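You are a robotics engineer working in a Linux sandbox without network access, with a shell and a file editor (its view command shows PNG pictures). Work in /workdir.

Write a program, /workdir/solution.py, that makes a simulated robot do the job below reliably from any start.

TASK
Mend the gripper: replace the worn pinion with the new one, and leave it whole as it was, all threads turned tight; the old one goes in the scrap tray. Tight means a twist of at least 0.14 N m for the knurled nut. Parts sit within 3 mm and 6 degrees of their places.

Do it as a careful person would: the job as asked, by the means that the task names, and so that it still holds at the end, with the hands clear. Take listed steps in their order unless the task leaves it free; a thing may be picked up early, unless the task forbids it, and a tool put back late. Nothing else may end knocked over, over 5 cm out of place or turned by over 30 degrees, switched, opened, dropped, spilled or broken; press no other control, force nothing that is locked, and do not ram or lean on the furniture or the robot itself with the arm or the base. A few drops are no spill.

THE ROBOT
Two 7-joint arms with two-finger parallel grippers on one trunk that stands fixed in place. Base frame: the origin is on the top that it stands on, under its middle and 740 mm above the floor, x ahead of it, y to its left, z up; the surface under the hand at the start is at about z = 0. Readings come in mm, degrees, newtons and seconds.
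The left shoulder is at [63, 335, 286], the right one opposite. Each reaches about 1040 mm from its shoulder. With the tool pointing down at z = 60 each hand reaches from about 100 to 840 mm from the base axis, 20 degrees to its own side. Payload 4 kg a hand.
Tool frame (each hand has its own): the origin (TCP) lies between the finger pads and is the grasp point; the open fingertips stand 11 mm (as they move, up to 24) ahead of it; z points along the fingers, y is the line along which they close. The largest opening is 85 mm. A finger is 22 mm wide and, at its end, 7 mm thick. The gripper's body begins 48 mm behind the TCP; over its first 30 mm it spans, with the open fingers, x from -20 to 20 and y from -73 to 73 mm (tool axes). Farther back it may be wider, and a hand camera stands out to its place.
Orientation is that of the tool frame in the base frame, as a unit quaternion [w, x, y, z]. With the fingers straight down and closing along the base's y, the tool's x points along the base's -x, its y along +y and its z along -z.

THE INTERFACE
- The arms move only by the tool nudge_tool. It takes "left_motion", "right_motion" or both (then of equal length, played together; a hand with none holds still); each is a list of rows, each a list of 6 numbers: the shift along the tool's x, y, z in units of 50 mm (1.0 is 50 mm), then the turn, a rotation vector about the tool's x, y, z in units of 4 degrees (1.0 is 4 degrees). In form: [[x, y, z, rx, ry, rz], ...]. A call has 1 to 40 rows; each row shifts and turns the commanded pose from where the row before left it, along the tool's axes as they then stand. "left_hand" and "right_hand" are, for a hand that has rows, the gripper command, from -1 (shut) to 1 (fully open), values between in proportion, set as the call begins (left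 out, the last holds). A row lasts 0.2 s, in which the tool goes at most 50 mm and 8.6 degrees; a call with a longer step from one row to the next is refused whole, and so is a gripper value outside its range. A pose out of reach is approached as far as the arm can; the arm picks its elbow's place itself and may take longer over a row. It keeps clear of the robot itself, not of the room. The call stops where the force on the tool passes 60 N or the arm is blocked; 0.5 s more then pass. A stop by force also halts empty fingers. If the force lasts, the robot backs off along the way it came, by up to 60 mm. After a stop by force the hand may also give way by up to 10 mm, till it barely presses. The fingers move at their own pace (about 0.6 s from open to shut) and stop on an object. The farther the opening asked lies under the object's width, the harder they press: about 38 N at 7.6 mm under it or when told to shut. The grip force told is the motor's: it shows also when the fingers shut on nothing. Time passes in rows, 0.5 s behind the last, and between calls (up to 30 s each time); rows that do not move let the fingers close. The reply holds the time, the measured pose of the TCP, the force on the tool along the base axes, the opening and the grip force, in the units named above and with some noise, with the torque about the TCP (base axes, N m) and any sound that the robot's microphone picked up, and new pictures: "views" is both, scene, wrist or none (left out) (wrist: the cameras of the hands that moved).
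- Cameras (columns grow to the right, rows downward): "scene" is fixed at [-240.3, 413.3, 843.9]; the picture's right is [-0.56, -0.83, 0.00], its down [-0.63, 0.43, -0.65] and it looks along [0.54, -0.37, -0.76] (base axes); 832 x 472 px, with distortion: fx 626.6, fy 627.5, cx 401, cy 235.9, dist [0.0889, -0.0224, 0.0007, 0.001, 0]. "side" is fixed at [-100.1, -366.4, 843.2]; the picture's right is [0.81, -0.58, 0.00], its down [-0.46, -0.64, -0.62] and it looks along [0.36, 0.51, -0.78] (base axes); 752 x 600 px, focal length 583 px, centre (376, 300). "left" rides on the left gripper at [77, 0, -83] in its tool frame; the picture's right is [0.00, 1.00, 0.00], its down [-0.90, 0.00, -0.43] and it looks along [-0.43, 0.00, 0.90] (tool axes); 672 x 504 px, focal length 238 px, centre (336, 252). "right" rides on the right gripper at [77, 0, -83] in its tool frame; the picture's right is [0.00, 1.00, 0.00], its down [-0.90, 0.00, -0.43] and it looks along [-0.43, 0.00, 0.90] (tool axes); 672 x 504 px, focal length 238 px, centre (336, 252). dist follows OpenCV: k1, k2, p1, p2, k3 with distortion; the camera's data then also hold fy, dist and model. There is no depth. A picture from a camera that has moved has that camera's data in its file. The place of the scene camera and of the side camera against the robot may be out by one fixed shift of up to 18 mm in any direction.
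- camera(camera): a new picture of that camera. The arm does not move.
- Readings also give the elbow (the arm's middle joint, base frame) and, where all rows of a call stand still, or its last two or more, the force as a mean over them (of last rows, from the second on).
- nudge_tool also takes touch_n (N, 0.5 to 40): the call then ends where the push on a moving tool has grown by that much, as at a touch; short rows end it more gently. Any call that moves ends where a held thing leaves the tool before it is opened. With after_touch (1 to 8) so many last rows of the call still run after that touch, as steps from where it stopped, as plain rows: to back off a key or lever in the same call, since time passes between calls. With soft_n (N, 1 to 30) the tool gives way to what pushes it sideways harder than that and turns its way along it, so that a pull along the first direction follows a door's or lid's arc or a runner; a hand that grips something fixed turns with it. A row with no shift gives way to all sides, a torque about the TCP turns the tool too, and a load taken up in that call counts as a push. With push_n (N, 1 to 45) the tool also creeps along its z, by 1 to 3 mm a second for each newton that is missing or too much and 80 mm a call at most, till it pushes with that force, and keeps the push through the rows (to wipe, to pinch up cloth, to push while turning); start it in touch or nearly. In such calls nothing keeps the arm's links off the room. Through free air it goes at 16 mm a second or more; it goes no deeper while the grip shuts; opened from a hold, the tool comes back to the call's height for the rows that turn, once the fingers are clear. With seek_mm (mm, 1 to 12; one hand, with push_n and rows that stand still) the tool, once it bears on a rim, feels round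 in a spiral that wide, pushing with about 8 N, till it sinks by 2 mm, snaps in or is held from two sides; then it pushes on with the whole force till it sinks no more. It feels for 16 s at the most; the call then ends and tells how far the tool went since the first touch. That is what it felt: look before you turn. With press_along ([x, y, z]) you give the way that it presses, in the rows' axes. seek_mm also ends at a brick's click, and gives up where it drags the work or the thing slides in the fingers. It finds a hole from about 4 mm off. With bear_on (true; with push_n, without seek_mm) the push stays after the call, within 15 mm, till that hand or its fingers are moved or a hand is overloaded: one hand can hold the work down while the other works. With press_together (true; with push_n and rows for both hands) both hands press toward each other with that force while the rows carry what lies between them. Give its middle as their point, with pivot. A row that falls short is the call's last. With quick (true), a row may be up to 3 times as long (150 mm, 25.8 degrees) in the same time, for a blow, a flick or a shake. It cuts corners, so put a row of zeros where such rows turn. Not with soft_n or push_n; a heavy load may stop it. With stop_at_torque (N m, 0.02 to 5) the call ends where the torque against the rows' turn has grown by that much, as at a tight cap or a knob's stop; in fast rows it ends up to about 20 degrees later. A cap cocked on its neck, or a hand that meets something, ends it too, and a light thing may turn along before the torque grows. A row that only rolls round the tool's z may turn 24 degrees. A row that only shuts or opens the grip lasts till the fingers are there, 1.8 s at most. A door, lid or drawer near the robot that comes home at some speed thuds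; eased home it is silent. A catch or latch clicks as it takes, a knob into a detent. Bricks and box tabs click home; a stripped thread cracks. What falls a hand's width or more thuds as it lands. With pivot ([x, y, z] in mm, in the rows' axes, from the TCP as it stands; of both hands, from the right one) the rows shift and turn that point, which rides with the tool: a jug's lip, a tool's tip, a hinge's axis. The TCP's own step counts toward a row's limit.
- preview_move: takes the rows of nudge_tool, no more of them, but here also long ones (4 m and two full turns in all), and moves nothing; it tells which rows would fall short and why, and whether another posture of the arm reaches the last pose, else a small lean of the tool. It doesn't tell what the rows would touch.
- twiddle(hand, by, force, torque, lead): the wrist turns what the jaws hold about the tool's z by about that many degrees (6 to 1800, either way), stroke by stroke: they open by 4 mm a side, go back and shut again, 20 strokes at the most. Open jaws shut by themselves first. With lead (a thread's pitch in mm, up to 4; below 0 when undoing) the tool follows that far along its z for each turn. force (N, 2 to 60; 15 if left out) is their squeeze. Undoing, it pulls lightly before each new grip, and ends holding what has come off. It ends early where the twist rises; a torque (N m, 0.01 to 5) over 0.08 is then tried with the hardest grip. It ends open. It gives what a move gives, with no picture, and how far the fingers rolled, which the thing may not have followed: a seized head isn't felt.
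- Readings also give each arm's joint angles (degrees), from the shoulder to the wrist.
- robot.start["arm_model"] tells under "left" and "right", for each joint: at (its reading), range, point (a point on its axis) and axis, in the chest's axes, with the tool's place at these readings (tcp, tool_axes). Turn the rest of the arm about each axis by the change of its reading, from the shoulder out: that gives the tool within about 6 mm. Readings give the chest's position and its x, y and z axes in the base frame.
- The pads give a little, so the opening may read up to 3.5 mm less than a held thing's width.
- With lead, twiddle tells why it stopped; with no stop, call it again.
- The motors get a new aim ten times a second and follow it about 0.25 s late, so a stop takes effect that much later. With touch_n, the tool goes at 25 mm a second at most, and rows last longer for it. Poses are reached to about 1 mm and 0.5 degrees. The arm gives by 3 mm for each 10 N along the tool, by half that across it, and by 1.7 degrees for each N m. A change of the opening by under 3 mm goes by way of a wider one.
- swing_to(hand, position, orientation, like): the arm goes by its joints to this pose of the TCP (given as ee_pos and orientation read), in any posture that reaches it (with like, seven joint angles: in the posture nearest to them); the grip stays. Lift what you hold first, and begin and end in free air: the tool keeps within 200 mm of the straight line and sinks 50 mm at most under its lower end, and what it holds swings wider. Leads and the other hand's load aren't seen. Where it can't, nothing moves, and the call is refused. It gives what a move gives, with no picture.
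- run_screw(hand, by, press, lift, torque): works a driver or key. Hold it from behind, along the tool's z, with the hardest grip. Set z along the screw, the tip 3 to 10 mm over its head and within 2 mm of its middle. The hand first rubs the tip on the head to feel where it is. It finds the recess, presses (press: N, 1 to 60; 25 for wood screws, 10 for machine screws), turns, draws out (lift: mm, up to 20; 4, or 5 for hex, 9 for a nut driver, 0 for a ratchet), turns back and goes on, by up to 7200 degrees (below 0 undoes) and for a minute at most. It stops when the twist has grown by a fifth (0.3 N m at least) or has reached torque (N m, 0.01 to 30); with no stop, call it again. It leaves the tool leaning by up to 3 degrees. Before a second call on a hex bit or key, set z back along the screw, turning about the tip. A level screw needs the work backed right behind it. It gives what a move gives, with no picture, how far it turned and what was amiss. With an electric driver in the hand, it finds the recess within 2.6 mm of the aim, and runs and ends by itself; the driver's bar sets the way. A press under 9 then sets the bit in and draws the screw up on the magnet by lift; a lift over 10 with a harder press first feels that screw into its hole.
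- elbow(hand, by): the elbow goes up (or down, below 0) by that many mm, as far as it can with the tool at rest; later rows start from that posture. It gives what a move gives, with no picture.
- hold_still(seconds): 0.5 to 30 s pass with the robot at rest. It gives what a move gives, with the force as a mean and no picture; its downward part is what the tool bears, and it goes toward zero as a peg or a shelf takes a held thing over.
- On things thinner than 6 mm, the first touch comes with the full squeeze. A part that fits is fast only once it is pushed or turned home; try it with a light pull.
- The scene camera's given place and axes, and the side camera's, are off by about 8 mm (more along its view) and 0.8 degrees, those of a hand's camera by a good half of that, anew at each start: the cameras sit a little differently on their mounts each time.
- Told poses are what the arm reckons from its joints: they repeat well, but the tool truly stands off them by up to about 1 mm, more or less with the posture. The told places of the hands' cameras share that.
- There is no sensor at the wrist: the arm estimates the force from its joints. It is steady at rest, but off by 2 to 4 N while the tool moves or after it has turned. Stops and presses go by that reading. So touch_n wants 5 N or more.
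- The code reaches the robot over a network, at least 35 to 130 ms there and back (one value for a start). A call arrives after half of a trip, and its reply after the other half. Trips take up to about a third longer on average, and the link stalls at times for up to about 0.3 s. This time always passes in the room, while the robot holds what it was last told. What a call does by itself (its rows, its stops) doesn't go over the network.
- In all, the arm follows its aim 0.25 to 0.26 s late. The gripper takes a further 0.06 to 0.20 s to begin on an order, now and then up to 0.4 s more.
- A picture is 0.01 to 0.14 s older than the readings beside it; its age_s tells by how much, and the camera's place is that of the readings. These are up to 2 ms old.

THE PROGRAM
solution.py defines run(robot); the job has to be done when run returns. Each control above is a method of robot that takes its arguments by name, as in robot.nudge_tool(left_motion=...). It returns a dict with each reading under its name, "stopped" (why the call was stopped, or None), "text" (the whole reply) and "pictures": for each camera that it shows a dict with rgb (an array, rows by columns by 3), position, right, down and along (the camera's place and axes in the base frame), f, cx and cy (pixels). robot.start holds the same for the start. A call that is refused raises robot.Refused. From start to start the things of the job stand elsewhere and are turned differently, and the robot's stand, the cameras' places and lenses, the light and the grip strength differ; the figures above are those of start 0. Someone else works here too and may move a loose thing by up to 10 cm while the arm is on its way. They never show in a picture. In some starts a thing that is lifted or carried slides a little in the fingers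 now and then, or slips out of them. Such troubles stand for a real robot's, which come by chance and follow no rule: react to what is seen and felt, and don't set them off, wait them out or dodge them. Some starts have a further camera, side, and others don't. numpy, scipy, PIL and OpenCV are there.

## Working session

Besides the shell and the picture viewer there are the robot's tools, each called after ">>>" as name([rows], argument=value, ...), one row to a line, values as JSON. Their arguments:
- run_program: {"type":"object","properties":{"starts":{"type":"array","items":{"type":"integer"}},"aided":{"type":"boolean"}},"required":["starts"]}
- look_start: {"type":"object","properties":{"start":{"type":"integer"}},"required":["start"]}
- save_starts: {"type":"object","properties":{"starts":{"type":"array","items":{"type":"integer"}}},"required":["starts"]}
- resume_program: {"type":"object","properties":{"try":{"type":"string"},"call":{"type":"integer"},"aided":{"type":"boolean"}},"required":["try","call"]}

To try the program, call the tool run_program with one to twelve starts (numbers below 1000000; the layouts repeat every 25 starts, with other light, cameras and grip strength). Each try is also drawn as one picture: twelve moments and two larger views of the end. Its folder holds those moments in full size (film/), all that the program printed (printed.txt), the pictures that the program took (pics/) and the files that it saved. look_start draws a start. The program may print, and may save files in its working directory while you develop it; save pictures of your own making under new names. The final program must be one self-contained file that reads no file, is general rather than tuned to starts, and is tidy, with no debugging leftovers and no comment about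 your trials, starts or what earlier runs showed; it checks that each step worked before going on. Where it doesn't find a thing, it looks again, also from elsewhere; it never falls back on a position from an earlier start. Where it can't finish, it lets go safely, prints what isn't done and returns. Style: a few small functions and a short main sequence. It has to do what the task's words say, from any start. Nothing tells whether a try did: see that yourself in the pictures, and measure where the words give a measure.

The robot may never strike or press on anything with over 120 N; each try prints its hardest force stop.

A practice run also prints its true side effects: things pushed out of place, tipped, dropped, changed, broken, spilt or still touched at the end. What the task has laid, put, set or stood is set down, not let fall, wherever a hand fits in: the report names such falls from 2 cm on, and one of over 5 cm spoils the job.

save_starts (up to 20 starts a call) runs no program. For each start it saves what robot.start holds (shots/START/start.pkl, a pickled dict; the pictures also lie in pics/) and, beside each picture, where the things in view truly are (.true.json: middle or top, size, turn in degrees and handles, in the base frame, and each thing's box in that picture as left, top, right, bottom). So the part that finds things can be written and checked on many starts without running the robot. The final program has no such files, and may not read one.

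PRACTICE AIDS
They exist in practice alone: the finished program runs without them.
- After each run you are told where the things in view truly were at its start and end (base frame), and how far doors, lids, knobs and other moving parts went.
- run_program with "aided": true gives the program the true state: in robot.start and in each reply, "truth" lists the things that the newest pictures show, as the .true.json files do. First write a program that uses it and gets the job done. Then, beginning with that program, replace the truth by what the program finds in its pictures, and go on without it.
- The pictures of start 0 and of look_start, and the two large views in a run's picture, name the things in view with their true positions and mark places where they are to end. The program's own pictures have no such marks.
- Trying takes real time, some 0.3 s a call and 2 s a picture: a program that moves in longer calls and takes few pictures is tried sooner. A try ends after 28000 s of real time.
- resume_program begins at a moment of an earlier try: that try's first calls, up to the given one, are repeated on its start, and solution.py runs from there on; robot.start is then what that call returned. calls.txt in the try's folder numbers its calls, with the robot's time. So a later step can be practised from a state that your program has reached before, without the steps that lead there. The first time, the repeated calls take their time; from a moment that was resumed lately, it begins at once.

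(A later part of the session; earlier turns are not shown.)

```bash
cd /workdir; ls; ls runs; for s in 6 7 12 15; do echo == $s; ls runs/009_start$s; cat runs/009_start$s/printed.txt | cut -c1-220 | head -60; done
```

```text
base.py
e1.py
e2.py
e3.py
e4.py
e5.py
e6.py
e7.py
m_motion.py
mk.sh
mont.py
pics
runs
shots
solution.py
start0
summ.py
tools.py
v
003_start0
004_start0
005_start0
006_start0
007_start0
008_start0
009_start12
009_start15
009_start6
009_start7
== 6
calls.txt
film
film.png
log.pkl
pics
printed.txt
solution.py
L [-33.9  -0.8  -4.1  93.8  -0.3  86.8  59.8] [ 52.  331.1 707.1]
R [ 51.2  40.  -23.7  49.3   0.8  98.4  89.7] [ 232.9 -125.1  610.2]
survey 23.6 41.104241371154785
SHORT right [  57.  242.  130. -170.    0.    0.] [ 88.8 205.3 138. ] ["right joints allow a turn about the tool's z of: [110.0, -10.0]", 'chest position: [-0.1, -0.1, 285.8]', 'chest axes: [[1.0, 0.0, 0.0], [0.0, 1.0, 0
look 29.3 rel [-13.  -46.9 127. ] [57.0, 242.0, 11.0] 130.0 0 40.8 0.1 []
SHORT right [  57.         242.          36.        -154.9299533    0.
    0.       ] [ 85.8 209.2 128.1] ["right joints allow a turn about the tool's z of: [100.0, -10.0]", 'chest position: [-0.1, -0.1, 285.8]', 'chest axes: [[1.0, 0.0, 0.0], [0.0, 1.0, 0.0], [0.0, 0.0, 1.0]]']
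grip 31.5 rel [-11.9 -41.9 117. ] [57.0, 242.0, 11.0] 130.0 0 11.5 0.0 []
SHORT right [  57.          242.           56.         -154.81809877    0.
    0.        ] [ 81.2 214.7 115.5] ["right joints allow a turn about the tool's z of: [90.0, 0.0]", 'chest position: [-0.1, -0.1, 285.8]', 'chest axes: [[1.0, 0.0, 0.0], [0.0, 1.0, 0.0], [0.0, 0.0, 1.0]]']
up1 32.9 rel [-10.1 -35.  104.5] [57.0, 242.0, 11.0] 130.0 0 11.5 0.0 []
SHORT right [  57.          242.          121.         -154.81809877    0.
    0.        ] [ 81.2 214.6 115.8] ["right joints allow a turn about the tool's z of: [90.0, 0.0]", 'chest position: [-0.1, -0.1, 285.8]', 'chest axes: [[1.0, 0.0, 0.0], [0.0, 1.0, 0.0], [0.0, 0.0, 1.0]]']
up2 33.7 rel [-10.  -35.  104.8] [57.0, 242.0, 11.0] 130.0 0 11.5 0.0 []
side 34.7 rel [  2.9 -76.3 110. ] [57.0, 242.0, 11.0] 130.0 0 11.5 0.1 []
SHORT right [  57.          242.          121.         -154.81809877    0.
    0.        ] [ 68.7 212.6 121.2] ["right joints allow a turn about the tool's z of: [0.0, 0.0]", 'chest position: [-0.1, -0.1, 285.8]', 'chest axes: [[1.0, 0.0, 0.0], [0.0, 1.0, 0.0], [0.0, 0.0, 1.0]]']
back 35.7 rel [  1.3 -31.7 110.2] [57.0, 242.0, 11.0] 130.0 0 11.5 0.0 []
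SHORT right [  57.        242.         46.       -154.706293    0.          0.      ] [ 69.1 213.  120. ] ["right joints allow a turn about the tool's z of: [0.0, 0.0]", 'chest position: [-0.1, -0.1, 285.8]', 'chest axes
down 36.5 rel [  1.1 -31.2 109.1] [57.0, 242.0, 11.0] 130.0 0 11.5 0.1 []
SHORT right [  57.  242.  130. -170.    0.    0.] [ 69.3 213.  118.9] ["right joints allow a turn about the tool's z of: [0.0, 0.0]", 'chest position: [-0.1, -0.1, 285.8]', 'chest axes: [[1.0, 0.0, 0.0], [0.0, 1.0, 0.0],
look 39.8 rel [  0.7 -31.4 107.9] [57.0, 242.0, 11.0] 130.0 0 39.7 0.1 []
SHORT right [  57.          242.           36.         -154.81809877    0.
    0.        ] [ 69.3 213.  118.9] ["right joints allow a turn about the tool's z of: [0.0, 0.0]", 'chest position: [-0.1, -0.1, 285.8]', 'chest axes: [[1.0, 0.0, 0.0], [0.0, 1.0, 0.0], [0.0, 0.0, 1.0]]']
grip 41.8 rel [  0.7 -31.4 107.9] [57.0, 242.0, 11.0] 130.0 0 0.0 34.9 []
SHORT right [  57.          242.           56.         -154.81809877    0.
    0.        ] [ 69.3 213.  118.9] ["right joints allow a turn about the tool's z of: [80.0, 0.0]", 'chest position: [-0.1, -0.1, 285.8]', 'chest axes: [[1.0, 0.0, 0.0], [0.0, 1.0, 0.0], [0.0, 0.0, 1.0]]']
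up1 42.6 rel [  0.7 -31.4 107.9] [57.0, 242.0, 11.0] 130.0 0 0.0 35.3 []
SHORT right [  57.          242.          121.         -154.81809877    0.
    0.        ] [ 69.3 213.  118.9] ["right joints allow a turn about the tool's z of: [80.0, 0.0]", 'chest position: [-0.1, -0.1, 285.8]', 'chest axes: [[1.0, 0.0, 0.0], [0.0, 1.0, 0.0], [0.0, 0.0, 1.0]]']
up2 43.5 rel [  0.7 -31.4 107.9] [57.0, 242.0, 11.0] 130.0 0 0.0 35.0 []
side 44.4 rel [  3.3 -75.9 110.9] [57.0, 242.0, 11.0] 130.0 0 0.0 35.2 []
SHORT right [  57.          242.          121.         -154.81809877    0.
    0.        ] [ 69.3 212.8 121.6] ["right joints allow a turn about the tool's z of: [80.0, 0.0]", 'chest position: [-0.1, -0.1, 285.8]', 'chest axes: [[1.0, 0.0, 0.0], [0.0, 1.0, 0.0], [0.0, 0.0, 1.0]]']
back 45.4 rel [  1.6 -32.  110.5] [57.0, 242.0, 11.0] 130.0 0 0.0 35.7 []
SHORT right [  57.          242.           46.         -154.81809877    0.
    0.        ] [ 69.3 212.9 121.7] ["right joints allow a turn about the tool's z of: [80.0, 0.0]", 'chest position: [-0.1, -0.1, 285.8]', 'chest axes: [[1.0, 0.0, 0.0], [0.0, 1.0, 0.0], [0.0, 0.0, 1.0]]']
down 46.2 rel [  1.7 -31.5 110.7] [57.0, 242.0, 11.0] 130.0 0 0.0 35.4 []
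SHORT right [  57.  242.  130. -170.    0.    0.] [ 69.3 212.9 121.7] ["right joints allow a turn about the tool's z of: [0.0, 0.0]", 'chest position: [-0.1, -0.1, 285.8]', 'chest axes: [[1.0, 0.0, 0.0], [0.0, 1.0, 0.0],
look 55.6 rel [  1.7 -31.5 110.7] [57.0, 242.0, 11.0] 130.0 0 40.0 0.1 []
SHORT right [  57.          242.           36.         -154.81809877    0.
    0.        ] [ 69.3 212.9 121.7] ["right joints allow a turn about the tool's z of: [0.0, 0.0]", 'chest position: [-0.1, -0.1, 285.8]', 'chest axes: [[1.0, 0.0, 0.0], [0.0, 1.0, 0.0], [0.0, 0.0, 1.0]]']
grip 57.6 rel [  1.7 -31.5 110.7] [57.0, 242.0, 11.0] 130.0 0 12.0 0.1 []
SHORT right [  57.          242.           56.         -154.81809877    0.
    0.        ] [ 69.3 212.9 121.7] ["right joints allow a turn about the tool's z of: [0.0, 0.0]", 'chest position: [-0.1, -0.1, 285.8]', 'chest axes: [[1.0, 0.0, 0.0], [0.0, 1.0, 0.0], [0.0, 0.0, 1.0]]']
up1 58.4 rel [  1.7 -31.5 110.7] [57.0, 242.0, 11.0] 130.0 0 12.0 0.0 []
SHORT right [  57.          242.          121.         -154.81809877    0.
    0.        ] [ 69.3 212.9 121.7] ["right joints allow a turn about the tool's z of: [0.0, 0.0]", 'chest position: [-0.1, -0.1, 285.8]', 'chest axes: [[1.0, 0.0, 0.0], [0.0, 1.0, 0.0], [0.0, 0.0, 1.0]]']
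up2 59.4 rel [  1.7 -31.5 110.7] [57.0, 242.0, 11.0] 130.0 0 12.0 0.0 []
side 60.4 rel [  2.8 -75.8 109.8] [57.0, 242.0, 11.0] 130.0 0 12.0 0.1 []
SHORT right [  57.          242.          121.         -154.81809877    0.
    0.        ] [ 69.7 213.5 121. ] ["right joints allow a turn about the tool's z of: [0.0, 0.0]", 'chest position: [-0.1, -0.1, 285.8]', 'chest axes: [[1.0, 0.0, 0.0], [0.0, 1.0, 0.0], [0.0, 0.0, 1.0]]']
back 61.4 rel [  0.5 -31.5 109.9] [57.0, 242.0, 11.0] 130.0 0 12.0 0.0 []
SHORT right [  57.          242.           46.         -154.81809877    0.
    0.        ] [ 69.2 213.2 120.9] ["right joints allow a turn about the tool's z of: [0.0, 0.0]", 'chest position: [-0.1, -0.1, 285.8]', 'chest axes: [[1.0, 0.0, 0.0], [0.0, 1.0, 0.0], [0.0, 0.0, 1.0]]']
down 62.2 rel [  0.8 -31.3 109.9] [57.0, 242.0, 11.0] 130.0 0 12.0 0.1 []
SHORT right [  57.  242.  130. -170.    0.    0.] [ 69.2 213.2 120.8] ["right joints allow a turn about the tool's z of: [0.0, 0.0]", 'chest position: [-0.1, -0.1, 285.8]', 'chest axes: [[1.0, 0.0, 0.0], [0.0, 1.0, 0.0],
look 71.6 rel [  0.8 -31.3 109.8] [57.0, 242.0, 11.0] 130.0 0 40.0 0.1 []
SHORT right [  57.          242.           36.         -154.81809877    0.
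    0.        ] [ 69.2 213.2 120.9] ["right joints allow a turn about the tool's z of: [0.0, 0.0]", 'chest position: [-0.1, -0.1, 285.8]', 'chest axes: [[1.0, 0.0, 0.0], [0.0, 1.0, 0.0], [0.0, 0.0, 1.0]]']
== 7
calls.txt
film
film.png
log.pkl
pics
printed.txt
solution.py
L [-3.9 -1.2 25.1 94.2  0.5 87.2 58.9] [ 54.  336.1 707.1]
SHORT right [260. 170. 330. -20.   0.  15.] [ 259.7 -119.4  329.3] ["right joints allow a turn about the tool's z of: [0.0, -360.0]", 'chest position: [-0.0, 0.1, 285.9]', 'chest axes: [[1.0, 0.0, 0.0], [0.0, 1.0, 0.0], 
R [  93.7   49.   117.6   99.3  -37.1  117.5 -175.3] [ 54.   -8.1 557.1]
SHORT right [ 200.  130.  300. -100.    0.    0.] [ 259.4 -119.7  328.2] ["right joints allow a turn about the tool's z of: [0.0, -360.0]", 'chest position: [-0.0, 0.1, 285.9]', 'chest axes: [[1.0, 0.0, 0.0], [0.0, 1.0, 
SHORT right [ 162.  -32.  190. -100.    0.    0.] [ 258.  -120.   326.2] ["right joints allow a turn about the tool's z of: [0.0, -360.0]", 'chest position: [-0.0, 0.1, 285.9]', 'chest axes: [[1.0, 0.0, 0.0], [0.0, 1.0, 
SHORT right [162. -32. 135. -40.   0.   0.] [230.4 -96.9 270.5] ["right joints allow a turn about the tool's z of: [0.0, -360.0]", 'chest position: [-0.0, 0.1, 285.9]', 'chest axes: [[1.0, 0.0, 0.0], [0.0, 1.0, 0.0], [0.
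SHORT right [ 162.  -32.  120. -110.    0.    0.] [230.5 -97.1 269.2] ["right joints allow a turn about the tool's z of: [0.0, -360.0]", 'chest position: [-0.0, 0.1, 285.9]', 'chest axes: [[1.0, 0.0, 0.0], [0.0, 1.0, 0.0
SHORT right [ 162.  -32.  135. -190.    0.    0.] [230.  -97.9 268.2] ["right joints allow a turn about the tool's z of: [0.0, -360.0]", 'chest position: [-0.0, 0.1, 285.9]', 'chest axes: [[1.0, 0.0, 0.0], [0.0, 1.0, 0.0
survey 16.4 31.184616088867188
SHORT right [162. -32. 170. -90.   0.   0.] [229.8 -98.  267. ] ["right joints allow a turn about the tool's z of: [0.0, -360.0]", 'chest position: [-0.0, 0.1, 285.9]', 'chest axes: [[1.0, 0.0, 0.0], [0.0, 1.0, 0.0], [0.
SHORT right [284. 146. 130. -30.   0.   0.] [231.  -95.9 265.6] ["right joints allow a turn about the tool's z of: [0.0, -360.0]", 'chest position: [-0.0, 0.1, 285.9]', 'chest axes: [[1.0, 0.0, 0.0], [0.0, 1.0, 0.0], [0.
look 18.6 rel [ 24.8 256.9 244. ] [284.0, 146.0, 11.0] -23.0 0 40.5 0.0 []
SHORT right [284.         146.          36.         -27.04066092   0.
   0.        ] [232.9 -90.5 256.3] ["right joints allow a turn about the tool's z of: [0.0, -360.0]", 'chest position: [-0.0, 0.1, 285.9]', 'chest axes: [[1.0, 0.0, 0.0], [0.0, 1.0, 0.0], [0.0, 0.0, 1.0]]']
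grip 20.8 rel [ 23.7 250.1 235.9] [284.0, 146.0, 11.0] -23.0 0 11.5 0.2 []
SHORT right [284.         146.          56.         -26.45469997   0.
   0.        ] [235.6 -82.2 244.5] ["right joints allow a turn about the tool's z of: [0.0, -360.0]", 'chest position: [-0.0, 0.1, 285.9]', 'chest axes: [[1.0, 0.0, 0.0], [0.0, 1.0, 0.0], [0.0, 0.0, 1.0]]']
up1 23.0 rel [ 25.9 239.2 226. ] [284.0, 146.0, 11.0] -23.0 0 11.5 0.1 []
SHORT right [284.         146.         121.         -26.42841153   0.
   0.        ] [236.3 -79.3 241.8] ["right joints allow a turn about the tool's z of: [0.0, -360.0]", 'chest position: [-0.0, 0.1, 285.9]', 'chest axes: [[1.0, 0.0, 0.0], [0.0, 1.0, 0.0], [0.0, 0.0, 1.0]]']
up2 23.8 rel [ 23.2 236.5 223.2] [284.0, 146.0, 11.0] -23.0 0 11.5 0.0 []
SHORT right [314.          76.         121.         -25.84281829   0.
   0.        ] [237.8 -77.4 238.9] ["right joints allow a turn about the tool's z of: [0.0, -360.0]", 'chest position: [-0.0, 0.1, 285.9]', 'chest axes: [[1.0, 0.0, 0.0], [0.0, 1.0, 0.0], [0.0, 0.0, 1.0]]']
side 24.7 rel [ 24.6 232.5 222. ] [284.0, 146.0, 11.0] -23.0 0 11.5 0.1 []
SHORT right [284.         146.         121.         -25.95479068   0.
   0.        ] [238.9 -75.1 236.7] ["right joints allow a turn about the tool's z of: [0.0, -360.0]", 'chest position: [-0.0, 0.1, 285.9]', 'chest axes: [[1.0, 0.0, 0.0], [0.0, 1.0, 0.0], [0.0, 0.0, 1.0]]']
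back 25.5 rel [ 24.8 229.5 220.4] [284.0, 146.0, 11.0] -23.0 0 11.5 0.0 []
SHORT right [284.         146.          46.         -25.95479068   0.
   0.        ] [239.9 -72.4 232.6] ["right joints allow a turn about the tool's z of: [0.0, -360.0]", 'chest position: [-0.0, 0.1, 285.9]', 'chest axes: [[1.0, 0.0, 0.0], [0.0, 1.0, 0.0], [0.0, 0.0, 1.0]]']
down 26.3 rel [ 25.1 225.4 217.5] [284.0, 146.0, 11.0] -23.0 0 11.5 0.1 []
SHORT right [284. 146. 130. -30.   0.   0.] [243.9 -60.2 212.7] ["right joints allow a turn about the tool's z of: [0.0, -360.0]", 'chest position: [-0.0, 0.1, 285.9]', 'chest axes: [[1.0, 0.0, 0.0], [0.0, 1.0, 0.0], [0.
look 32.7 rel [ 23.5 209.8 200.6] [284.0, 146.0, 11.0] -23.0 0 40.5 0.1 []
SHORT right [284.         146.          36.         -24.53442681   0.
   0.        ] [244.9 -57.3 210. ] ["right joints allow a turn about the tool's z of: [0.0, -360.0]", 'chest position: [-0.0, 0.1, 285.9]', 'chest axes: [[1.0, 0.0, 0.0], [0.0, 1.0, 0.0], [0.0, 0.0, 1.0]]']
grip 34.7 rel [ 25.6 205.4 198.9] [284.0, 146.0, 11.0] -23.0 0 0.0 26.6 []
SHORT right [284.         146.          56.         -24.53442681   0.
   0.        ] [246.3 -52.7 203.2] ["right joints allow a turn about the tool's z of: [0.0, -360.0]", 'chest position: [-0.0, 0.1, 285.9]', 'chest axes: [[1.0, 0.0, 0.0], [0.0, 1.0, 0.0], [0.0, 0.0, 1.0]]']
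up1 36.8 rel [ 24.2 200.8 192.2] [284.0, 146.0, 11.0] -23.0 0 0.0 26.2 []
SHORT right [284.         146.         121.         -24.06119219   0.
   0.        ] [247.3 -51.  201.5] ["right joints allow a turn about the tool's z of: [0.0, -360.0]", 'chest position: [-0.0, 0.1, 285.9]', 'chest axes: [[1.0, 0.0, 0.0], [0.0, 1.0, 0.0], [0.0, 0.0, 1.0]]']
up2 37.6 rel [ 23.6 198.2 191.3] [284.0, 146.0, 11.0] -23.0 0 0.0 26.4 []
SHORT right [314.          76.         121.         -23.70046059   0.
   0.        ] [248.6 -49.9 199.1] ["right joints allow a turn about the tool's z of: [0.0, -360.0]", 'chest position: [-0.0, 0.1, 285.9]', 'chest axes: [[1.0, 0.0, 0.0], [0.0, 1.0, 0.0], [0.0, 0.0, 1.0]]']
side 38.4 rel [ 24.6 196.6 189.1] [284.0, 146.0, 11.0] -23.0 0 0.0 27.1 []
SHORT right [284.         146.         121.         -23.70046059   0.
   0.        ] [249.2 -48.6 197.6] ["right joints allow a turn about the tool's z of: [0.0, -360.0]", 'chest position: [-0.0, 0.1, 285.9]', 'chest axes: [[1.0, 0.0, 0.0], [0.0, 1.0, 0.0], [0.0, 0.0, 1.0]]']
back 39.2 rel [ 23.4 195.  187.9] [284.0, 146.0, 11.0] -23.0 0 0.0 25.6 []
SHORT right [284.         146.          46.         -23.22759292   0.
   0.        ] [249.9 -46.5 195.7] ["right joints allow a turn about the tool's z of: [0.0, -360.0]", 'chest position: [-0.0, 0.1, 285.9]', 'chest axes: [[1.0, 0.0, 0.0], [0.0, 1.0, 0.0], [0.0, 0.0, 1.0]]']
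down 40.0 rel [ 23.8 192.4 186.5] [284.0, 146.0, 11.0] -23.0 0 0.0 26.1 []
SHORT right [284. 146. 130. -30.   0.   0.] [253.2 -38.1 182.9] ["right joints allow a turn about the tool's z of: [0.0, -360.0]", 'chest position: [-0.0, 0.1, 285.9]', 'chest axes: [[1.0, 0.0, 0.0], [0.0, 1.0, 0.0], [0.
look 46.2 rel [ 23.8 181.6 175.7] [284.0, 146.0, 11.0] -23.0 0 40.0 0.1 []
SHORT right [284.        146.         36.        -22.2823687   0.          0.       ] [252.5 -36.5 180.1] ["right joints allow a turn about the tool's z of: [0.0, -360.0]", 'chest position: [-0.0, 0.1, 285.9]', 'chest ax
grip 48.5 rel [ 23.  180.4 172.8] [284.0, 146.0, 11.0] -23.0 0 12.0 0.1 []
SHORT right [284.        146.         56.        -22.2823687   0.          0.       ] [254.6 -32.2 173.7] ["right joints allow a turn about the tool's z of: [0.0, -360.0]", 'chest position: [-0.0, 0.1, 285.9]', 'chest ax
up1 50.5 rel [ 22.  174.6 167.7] [284.0, 146.0, 11.0] -23.0 0 12.0 0.1 []
SHORT right [284.         146.         121.         -21.69739245   0.
   0.        ] [255.2 -31.  172.8] ["right joints allow a turn about the tool's z of: [0.0, -360.0]", 'chest position: [-0.0, 0.1, 285.9]', 'chest axes: [[1.0, 0.0, 0.0], [0.0, 1.0, 0.0], [0.0, 0.0, 1.0]]']
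up2 51.3 rel [ 21.1 172.  168.2] [284.0, 146.0, 11.0] -23.0 0 12.0 0.1 []
SHORT right [314.          76.         121.         -21.22521912   0.
== 12
calls.txt
film
film.png
log.pkl
pics
printed.txt
solution.py
L [-37.8  -0.5  -8.4  93.6  -0.1  86.8  59.6] [ 53.  330.9 707.1]
R [ 41.2  46.8 -56.3  48.6  22.8 100.9  77.2] [ 293.  -137.1  578.2]
survey 24.6 41.51751923561096
look 30.6 rel [ -0.7  -0.2 114.9] [130.0, 185.0, 15.0] 16.0 0 40.3 0.0 []
grip 33.7 rel [ 0.6 -0.7 25.8] [131.0, 186.0, 15.0] 16.0 0 16.1 20.9 []
up1 35.0 rel [ 0.  -0.1 25.6] [130.0, 186.0, 35.0] 16.0 0 16.1 19.9 []
up2 36.0 rel [-0.2 -0.  25.6] [130.0, 185.0, 100.0] 16.0 0 16.1 20.6 []
side 37.1 rel [-0.1 -0.1 25.9] [160.0, 115.0, 100.0] 16.0 0 16.1 21.1 []
back 38.3 rel [-0.3 -0.7 25.9] [130.0, 186.0, 99.0] 16.0 0 16.1 20.7 []
down 39.4 rel [ 0.5 -0.3 25.9] [131.0, 186.0, 25.0] 16.0 0 16.1 20.5 []
look 43.6 rel [  1.2  -1.  115.6] [131.0, 186.0, 15.0] 16.0 0 40.0 0.1 []
grip 46.9 rel [ 0.6 -0.2 25.3] [131.0, 185.0, 15.0] 17.0 0 16.1 43.5 []
up1 48.2 rel [ 0.  -0.7 25.1] [130.0, 185.0, 35.0] 17.0 0 16.1 43.4 []
up2 49.2 rel [ 0.7 -0.6 25.5] [131.0, 185.0, 100.0] 17.0 0 16.1 43.9 []
side 50.3 rel [ 0.2 -0.7 25.1] [160.0, 115.0, 100.0] 17.0 0 16.1 43.6 []
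back 51.5 rel [ 0.5 -0.7 25.8] [130.0, 185.0, 99.0] 17.0 0 16.1 43.5 []
down 52.6 rel [ 0.2 -0.2 25. ] [130.0, 185.0, 25.0] 17.0 0 16.1 44.5 []
look 56.8 rel [  0.5   0.5 115.1] [131.0, 185.0, 15.0] 17.0 0 39.5 0.1 []
grip 59.9 rel [ 0.4 -0.3 25.3] [130.0, 186.0, 15.0] 17.0 0 16.1 21.3 []
up1 61.2 rel [ 0.3  0.2 24.9] [130.0, 185.0, 35.0] 17.0 0 16.1 20.6 []
up2 62.2 rel [ 0.3  0.1 25.5] [130.0, 185.0, 100.0] 17.0 0 16.1 20.8 []
side 63.4 rel [ 0.4 -0.4 24.9] [160.0, 116.0, 100.0] 17.0 1 16.1 20.7 []
back 64.5 rel [ 0.6  0.  24.7] [130.0, 185.0, 100.0] 17.0 0 16.1 21.1 []
down 65.7 rel [ 0.4 -0.1 24.9] [130.0, 186.0, 25.0] 17.0 0 16.1 21.7 []
look 69.8 rel [ -0.4  -0.8 115.8] [130.0, 186.0, 15.0] 17.0 0 40.0 0.0 []
grip 73.1 rel [ 0.9 -0.2 25.1] [131.0, 185.0, 15.0] 18.0 0 15.6 44.3 []
up1 74.5 rel [ 0.  -0.3 25.5] [130.0, 185.0, 35.0] 18.0 0 15.6 43.7 []
up2 75.4 rel [ 1.1 -0.5 24.9] [131.0, 185.0, 101.0] 18.0 0 15.6 44.5 []
side 76.5 rel [ 0.8 -0.4 25.4] [161.0, 115.0, 100.0] 18.0 0 15.6 44.0 []
back 77.7 rel [ 0.5 -0.6 25.2] [130.0, 185.0, 100.0] 18.0 0 15.6 43.6 []
down 78.8 rel [ 0.9 -0.4 24.7] [131.0, 186.0, 25.0] 18.0 0 15.6 43.5 []
look 83.0 rel [  1.5  -1.2 115.2] [131.0, 186.0, 15.0] 18.0 0 40.8 0.0 []
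grip 87.0 rel [ 0.5  0.1 25.2] [131.0, 185.0, 15.0] 19.0 1 15.6 20.9 []
up1 88.3 rel [-0.2 -0.6 25.2] [130.0, 185.0, 35.0] 19.0 1 15.6 21.1 []
up2 89.3 rel [ 0.5 -0.3 24.8] [131.0, 185.0, 101.0] 19.0 1 15.6 21.0 []
side 90.4 rel [ 0.3 -0.7 25.3] [161.0, 116.0, 100.0] 19.0 0 15.6 21.2 []
back 91.6 rel [-0.   0.1 24.9] [130.0, 185.0, 100.0] 19.0 1 15.6 21.2 []
down 92.7 rel [ 0.  -0.  25.6] [130.0, 185.0, 24.0] 19.0 1 15.6 20.8 []
look 96.7 rel [ -0.2   0.6 116.1] [130.0, 185.0, 15.0] 19.0 0 40.0 0.0 []
grip 100.0 rel [ 0.  -0.1 25.6] [130.0, 185.0, 15.0] 19.0 0 15.6 43.5 []
up1 101.4 rel [ 0.3  0.  25.9] [130.0, 185.0, 34.0] 19.0 0 15.6 43.9 []
up2 102.3 rel [ 0.5 -0.2 25.2] [130.0, 185.0, 100.0] 19.0 0 15.6 43.8 []
side 103.5 rel [ 0.2 -0.6 25.4] [160.0, 116.0, 100.0] 19.0 0 15.6 43.5 []
back 104.6 rel [ 0.1 -0.1 25.5] [130.0, 185.0, 99.0] 19.0 0 15.6 43.3 []
down 105.8 rel [-0.2 -0.1 25.5] [130.0, 186.0, 25.0] 19.0 0 15.6 43.5 []
look 109.7 rel [  0.4  -1.1 114.9] [130.0, 186.0, 15.0] 19.0 0 40.3 0.0 []
grip 113.4 rel [-0.1 -0.1 24.6] [130.0, 185.0, 15.0] 19.0 0 15.6 20.5 []
up1 114.7 rel [ 0.5  0.  24.4] [131.0, 185.0, 36.0] 19.0 0 15.6 20.8 []
up2 115.7 rel [-0.1 -0.6 24.5] [130.0, 185.0, 101.0] 19.0 0 15.6 20.8 []
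side 116.8 rel [ 0.1 -0.6 24.8] [160.0, 115.0, 100.0] 19.0 0 15.6 21.0 []
back 118.0 rel [ 0.2 -0.3 24.2] [131.0, 185.0, 100.0] 19.0 0 15.6 20.7 []
down 119.1 rel [-0.1 -0.7 24.2] [130.0, 186.0, 25.0] 19.0 0 15.6 21.2 []
end 121.8 206.88328528404236
== 15
calls.txt
film
film.png
log.pkl
pics
printed.txt
solution.py
L [-38.2  -0.5  -8.5  93.5  -0.3  86.9  59.8] [ 53.  332.1 707. ]
R [ 47.9  41.3 -33.   49.2   6.9  98.5  86. ] [ 248.9 -130.1  604. ]
survey 24.3 41.89011549949646
look 29.8 rel [  0.2   0.3 119.2] [295.0, 101.0, 11.0] -74.0 0 40.3 0.0 []
grip 33.2 rel [-0.  82.3 24.9] [336.0, 172.0, 11.0] -75.0 0 12.5 0.0 []
up1 34.5 rel [-0.4 82.2 45.2] [336.0, 172.0, 11.0] -75.0 0 12.5 0.0 []
up2 35.6 rel [-1.000e-01  8.250e+01  1.103e+02] [336.0, 172.0, 11.0] -75.0 0 12.5 0.1 []
side 36.8 rel [ 60.3 128.1 110.7] [336.0, 172.0, 11.0] -75.0 0 12.5 0.0 []
back 38.0 rel [  0.2  82.5 109.6] [336.0, 172.0, 11.0] -75.0 0 12.5 0.0 []
down 39.1 rel [-0.2 82.2 35.2] [336.0, 172.0, 11.0] -75.0 0 12.5 0.0 []
look 43.2 rel [ -0.2  82.7 119.4] [336.0, 172.0, 11.0] -75.0 0 40.3 0.1 []
MOVED [295. 101.  11.] [336.0, 172.0, 11.0]
grip 47.9 rel [ 0.1  0.  25.2] [336.0, 172.0, 11.0] -75.0 0 16.1 34.7 []
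up1 49.2 rel [-0.4 -0.  25.5] [337.0, 172.0, 31.0] -75.0 0 16.1 34.5 []
up2 50.2 rel [-0.  -0.5 24.9] [336.0, 171.0, 97.0] -75.0 0 16.1 34.6 []
side 51.4 rel [-0.2  0.4 24.7] [366.0, 102.0, 97.0] -75.0 0 16.1 34.1 []
back 52.7 rel [-0.  -0.2 25.1] [336.0, 172.0, 96.0] -75.0 1 16.1 34.9 []
down 53.8 rel [ 0.2 -0.5 24.8] [336.0, 172.0, 22.0] -75.0 1 16.1 34.2 []
look 58.4 rel [-1.000e-01  3.000e-01  1.193e+02] [336.0, 172.0, 11.0] -75.0 0 40.0 0.0 []
grip 62.2 rel [-0.   0.3 24.9] [336.0, 172.0, 11.0] -75.0 1 16.1 13.6 []
up1 63.6 rel [-0.   0.2 25.1] [336.0, 172.0, 31.0] -75.0 1 16.1 13.5 []
up2 64.5 rel [-0.3  0.2 25.3] [336.0, 172.0, 96.0] -75.0 1 16.1 13.8 []
side 65.7 rel [ 0.3 -0.1 25. ] [365.0, 102.0, 97.0] -75.0 1 16.1 14.2 []
back 66.8 rel [-0.4  0.1 24.7] [336.0, 172.0, 96.0] -75.0 1 16.1 14.2 []
down 68.0 rel [-0.3  0.1 25.3] [336.0, 172.0, 21.0] -75.0 1 16.1 13.8 []
look 72.2 rel [  0.6   0.3 118.9] [336.0, 172.0, 11.0] -75.0 0 40.3 0.0 []
grip 75.5 rel [ 0.4 -0.1 24.8] [336.0, 172.0, 11.0] -75.0 0 16.1 34.7 []
up1 76.9 rel [ 0.4 -0.3 24.3] [336.0, 172.0, 32.0] -75.0 0 16.1 35.3 []
up2 77.8 rel [ 0.4 -0.2 25.1] [336.0, 171.0, 96.0] -75.0 0 16.1 35.5 []
side 79.0 rel [ 0.5  0.3 24.7] [366.0, 101.0, 96.0] -75.0 0 16.1 34.4 []
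back 80.2 rel [ 0.5  0.4 24.5] [336.0, 172.0, 96.0] -75.0 0 16.1 34.8 []
down 81.3 rel [ 0.4  0.1 24.2] [336.0, 172.0, 21.0] -75.0 0 16.1 35.1 []
look 85.5 rel [ 1.000e-01 -1.000e-01  1.195e+02] [336.0, 172.0, 11.0] -75.0 0 40.0 0.0 []
grip 89.4 rel [-0.1  0.3 24.8] [336.0, 172.0, 11.0] -75.0 0 16.1 12.9 []
up1 90.7 rel [-0.3  0.2 24.3] [336.0, 172.0, 32.0] -75.0 0 16.1 13.3 []
up2 91.7 rel [-0.2  0.2 25.3] [336.0, 172.0, 96.0] -75.0 0 16.1 13.8 []
side 92.9 rel [-0.2 -0.3 25.1] [366.0, 102.0, 96.0] -75.0 0 16.1 13.9 []
back 94.0 rel [-0.4 -0.5 24.4] [336.0, 171.0, 96.0] -75.0 0 16.1 13.8 []
down 95.2 rel [-0.3 -0.3 25.1] [336.0, 172.0, 21.0] -75.0 0 16.1 13.2 []
look 99.2 rel [  0.2  -0.4 119.4] [336.0, 172.0, 11.0] -75.0 0 40.3 0.0 []
grip 102.6 rel [ 0.1  0.1 24.8] [336.0, 172.0, 11.0] -75.0 1 16.1 34.9 []
up1 103.9 rel [ 0.3  0.2 25. ] [336.0, 172.0, 31.0] -75.0 1 16.1 34.7 []
up2 104.9 rel [ 0.2 -0.7 24.5] [335.0, 171.0, 97.0] -75.0 1 16.1 35.0 []
side 106.0 rel [-0.4 -0.5 24. ] [365.0, 101.0, 97.0] -75.0 1 16.1 35.5 []
back 107.2 rel [ 0.1 -0.  25.2] [336.0, 172.0, 96.0] -75.0 1 16.1 35.2 []
down 108.4 rel [ 0.1  0.2 25.1] [336.0, 172.0, 21.0] -75.0 1 16.1 35.3 []
look 112.6 rel [  0.5   1.  119.6] [336.0, 172.0, 11.0] -69.0 0 40.0 0.1 []
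grip 116.7 rel [-0.3  0.5 25.1] [336.0, 172.0, 11.0] -69.0 0 16.1 13.2 []
up1 118.0 rel [ 0.1  0.1 25.1] [336.0, 171.0, 31.0] -69.0 0 16.1 13.5 []
up2 119.0 rel [-0.6 -0.5 24.8] [336.0, 171.0, 96.0] -69.0 0 16.1 14.0 []
side 120.2 rel [-0.7  0.1 25.4] [366.0, 101.0, 96.0] -69.0 1 16.1 13.0 []
back 121.3 rel [ 0.1 -0.2 25.3] [336.0, 172.0, 96.0] -69.0 0 16.1 13.1 []
down 122.5 rel [-0.3 -0.4 25. ] [335.0, 171.0, 21.0] -69.0 0 16.1 13.9 []
end 125.3 206.38622450828552
```

```bash
cd /workdir; cat m_motion.py; echo ------; cat e7.py; echo ------; cat tools.py; echo -----; cat mont.py; cat summ.py
```

```text
import cv2
import numpy as np
from scipy import ndimage, optimize
from scipy.spatial.transform import Rotation

UP = np.array([0.0, 0.0, 1.0])
STILL = [0.0] * 6


class Trouble(Exception):
    """A step did not work."""


def turn(rotvec):
    return Rotation.from_rotvec(rotvec, degrees=True).as_matrix()


def heading(yaw):
    return np.array([np.cos(np.radians(yaw)), np.sin(np.radians(yaw)), 0.0])


def wrap(angle, period=360.0):
    return (angle + period / 2) % period - period / 2


def at_height(point, z):
    return np.array([point[0], point[1], z], float)


def tool_axes(yaw, lean=(0, 0)):
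    return turn([*lean, 0.0]) @ turn(UP * yaw) @ np.diag([-1.0, 1.0, -1.0])


def rows_between(a, b, step, spin=8.0):
    """Rows for a straight move between two poses (x, y, z, yaw, lean x, lean y)."""
    change = b - a
    if np.linalg.norm(change[4:]) < 1 and np.linalg.norm(change[:3]) < 0.05:
        spin = 23.0
    count = int(np.ceil(max(np.linalg.norm(change[:3]) / step, (abs(change[3]) + np.linalg.norm(change[4:])) / spin, 1)))
    poses = [a + change * k / count for k in range(count + 1)]
    rows = []
    for p, q in zip(poses, poses[1:]):
        here, there = tool_axes(p[3], p[4:]), tool_axes(q[3], q[4:])
        shift = here.T @ (np.round(q[:3] - a[:3], 1) - np.round(p[:3] - a[:3], 1))
        rotvec = Rotation.from_matrix(here.T @ there).as_rotvec(degrees=True)
        rows.append([float(v) for v in (*shift / 50, *rotvec / 4)])
    return rows


class Hand:
    def __init__(self, robot, side):
        self.robot, self.side, self.reply = robot, side, robot.start
        self.aim = np.zeros(6)
        self.resync()

    def read(self, name):
        return np.array(self.reply[f"{self.side}_{name}"])

    @property
    def position(self):
        return self.read("ee_pos")

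    @property
    def axes(self):
        return Rotation.from_quat(np.roll(self.read("orientation"), -1)).as_matrix()

    def resync(self):
        along = -self.axes[:, 2]
        hinge = np.cross(UP, along)
        lean = hinge * np.degrees(np.arccos(np.clip(along[2], -1, 1))) / max(np.linalg.norm(hinge), 1e-9)
        across = turn(-lean) @ self.axes[:, 1]
        yaw = np.degrees(np.arctan2(-across[0], across[1]))
        self.aim = np.array([*self.position, self.aim[3] + wrap(yaw - self.aim[3]), *lean[:2]])

    def play(self, rows, gap=None, **options):
        if gap is not None:
            options[f"{self.side}_hand"] = float(np.clip(gap / 42.5 - 1, -1, 1))
        self.reply = self.robot.nudge_tool(**{f"{self.side}_motion": rows}, **options)

    def go(self, p, yaw=None, lean=(0,0), step=35, gap=None, rest=0, **kw):
        b=np.array([*p, self.aim[3] if yaw is None else yaw, *lean],float)
        rows=rows_between(self.aim,b,step)+[STILL]*rest
        while len(rows)>40:
            self.play(rows[:40],gap); rows=rows[40:]
        self.play(rows,gap,**kw)
        self.aim=b
        err=np.linalg.norm(self.position-b[:3])
        if self.reply['stopped'] or err>2.5:
            if 'touch_n' not in kw: print('SHORT',self.side,b,self.position,self.reply['text'].split('\n')[-3:])
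            self.resync()
------
import time,pickle
def thing(r,name):
    return [t for t in r['truth'] if t['name']==name and 'centre' in t]
def run(robot):
    t0=time.time()
    R,L=Hand(robot,'right'),Hand(robot,'left')
    log=[]
    def snap(h,tag,*a,**k):
        h.go(*a,views='wrist',rest=1,**k)
        r=dict(h.reply); r.pop('text'); log.append((tag,h.side,r))
    L.go(at_height(L.position,380))
    snap(L,'L0',[330,480,380],150)
    print('L',L.read('joint angles'),L.read('elbow'))
    R.reply=L.reply
    R.go(at_height(R.position,370))
    snap(R,'S0',[260,-130,330],-20,(0,15))
    snap(R,'S1',[260,170,330],-20,(0,15))
    print('R',R.read('joint angles'),R.read('elbow'))
    snap(R,'S2',[200,130,300],-100)
    h=thing(R.reply,'bearing bridge')[0]; H=np.array(h['centre'])
    snap(R,'C0',at_height(H,190),-100)
    snap(R,'C1',at_height(H,135),-40)
    snap(R,'C2',at_height(H,120),-110)
    snap(R,'C3',at_height(H,135),-190)
    print('survey',R.reply['clock'],time.time()-t0)
    P=[t for _,_,r in log for t in thing(r,'pinion')][-1]
    p=np.array(P['centre'])
    R.go(at_height(H,170),-90)
    yaw=-30 if p[0]>H[0]+60 else -170 if p[1]>H[1]+80 and p[0]<150 else -90
    def rep(tag):
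        t=thing(R.reply,'pinion')
        if t: print(tag,R.reply['clock'],'rel',np.round(R.axes.T@(np.array(t[0]['centre'])-R.position),1),t[0]['centre'],t[0]['yaw'],t[0]['tilt'],R.read('finger_gap'),R.read('finger_force'),[l for l in R.reply['text'].split('\n') if not l.startswith(('left','right','chest','clock'))])
        return t
    for c in range(7):
        snap(R,'P',at_height(p,130),yaw,gap=40)
        t=rep('look')
        if not t or t[0]['tilt']>8: break
        if np.linalg.norm(t[0]['centre']-p)>4:
            print('MOVED',p,t[0]['centre']); p=np.array(t[0]['centre']); R.go(at_height(p,130))
        R.go(p+[0,0,25],step=12)
        R.play([STILL],gap=0 if c%2 else 12); rep('grip')
        R.go(p+[0,0,45],step=5); rep('up1')
        R.go(p+[0,0,110]); rep('up2')
        R.go(p+[30,-70,110]); rep('side')
        R.go(p+[0,0,110]); rep('back')
        R.go(p+[0,0,35],views='wrist'); rep('down')
        R.go(p+[0,0,22],step=3,touch_n=5)
        R.play([STILL],gap=30)
    pickle.dump(log,open('log.pkl','wb'))
    print('end',R.reply['clock'],time.time()-t0)
------
import json,cv2,numpy as np,glob
from mont import mont
from base import Rz
def load(f):
    c=json.load(open(f[:-4]+'.json'))
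    c={k:(np.array(v) if isinstance(v,list) else v) for k,v in c.items()}
    c['rgb']=cv2.imread(f)[:,:,::-1].copy(); return c
def proj(c,P):
    d=np.asarray(P,float)-c['position']
    z=d@c['along']
    return np.stack([c['cx']+c['f']*(d@c['right'])/z,c['cy']+c['f']*(d@c['down'])/z],-1)
def rect(c,H,yaw,z,w=60,h=55,s=6,grid=True):
    X,Y=np.meshgrid(np.arange(-w*s,w*s+1)/s,-np.arange(-h*s,h*s+1)/s)
    P=np.stack([X,Y,0*X],-1)@Rz(yaw).T+[H[0],H[1],z]
    uv=proj(c,P).astype(np.float32)
    im=cv2.remap(c['rgb'],uv[...,0],uv[...,1],cv2.INTER_CUBIC)[:,:,::-1].copy()
    im=(255*(im/255.)**0.7).astype(np.uint8)
    if grid:
        for x in range(-w//10*10+10,w,10):
            for y in range(-h//10*10+10,h,10):
                cv2.drawMarker(im,((x+w)*s,(h-y)*s),(0,0,255) if x and y else (0,255,0),cv2.MARKER_CROSS,5)
    return im
-----
import sys,cv2,numpy as np
def mont(files,out,cols=3,scale=1.0,labels=None):
    ims=[cv2.imread(f) if isinstance(f,str) else f for f in files]
    ims=[cv2.resize(i,None,fx=scale,fy=scale,interpolation=cv2.INTER_AREA if scale<1 else cv2.INTER_CUBIC) for i in ims]
    h=max(i.shape[0] for i in ims); w=max(i.shape[1] for i in ims)
    rows=(len(ims)+cols-1)//cols
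    M=np.zeros((rows*h,cols*w,3),np.uint8)
    for k,i in enumerate(ims):
        i=i.copy()
        if labels is not None: cv2.putText(i,str(labels[k]),(4,18),0,0.6,(0,255,255),2)
        M[k//cols*h:k//cols*h+i.shape[0],k%cols*w:k%cols*w+i.shape[1]]=i
    cv2.imwrite(out,M)
import json,glob,pickle
for s in range(25):
    st=pickle.load(open(f'shots/{s}/start.pkl','rb'))
    T={}
    for f in glob.glob(f'shots/{s}/pics/*.true.json'):
        for t in json.load(open(f))['things']:
            if 'centre' in t: T[(t['name'],tuple(t['centre']))]=t
    print('==',s,list(st['pictures']),st['left_ee_pos'],st['right_ee_pos'],st['chest position'], st['left_orientation'],st['right_orientation'])
    for k in sorted(T):
        t=T[k]; print('   ',t['name'],t['centre'],t['size'],t['yaw'],t['tilt'])
```

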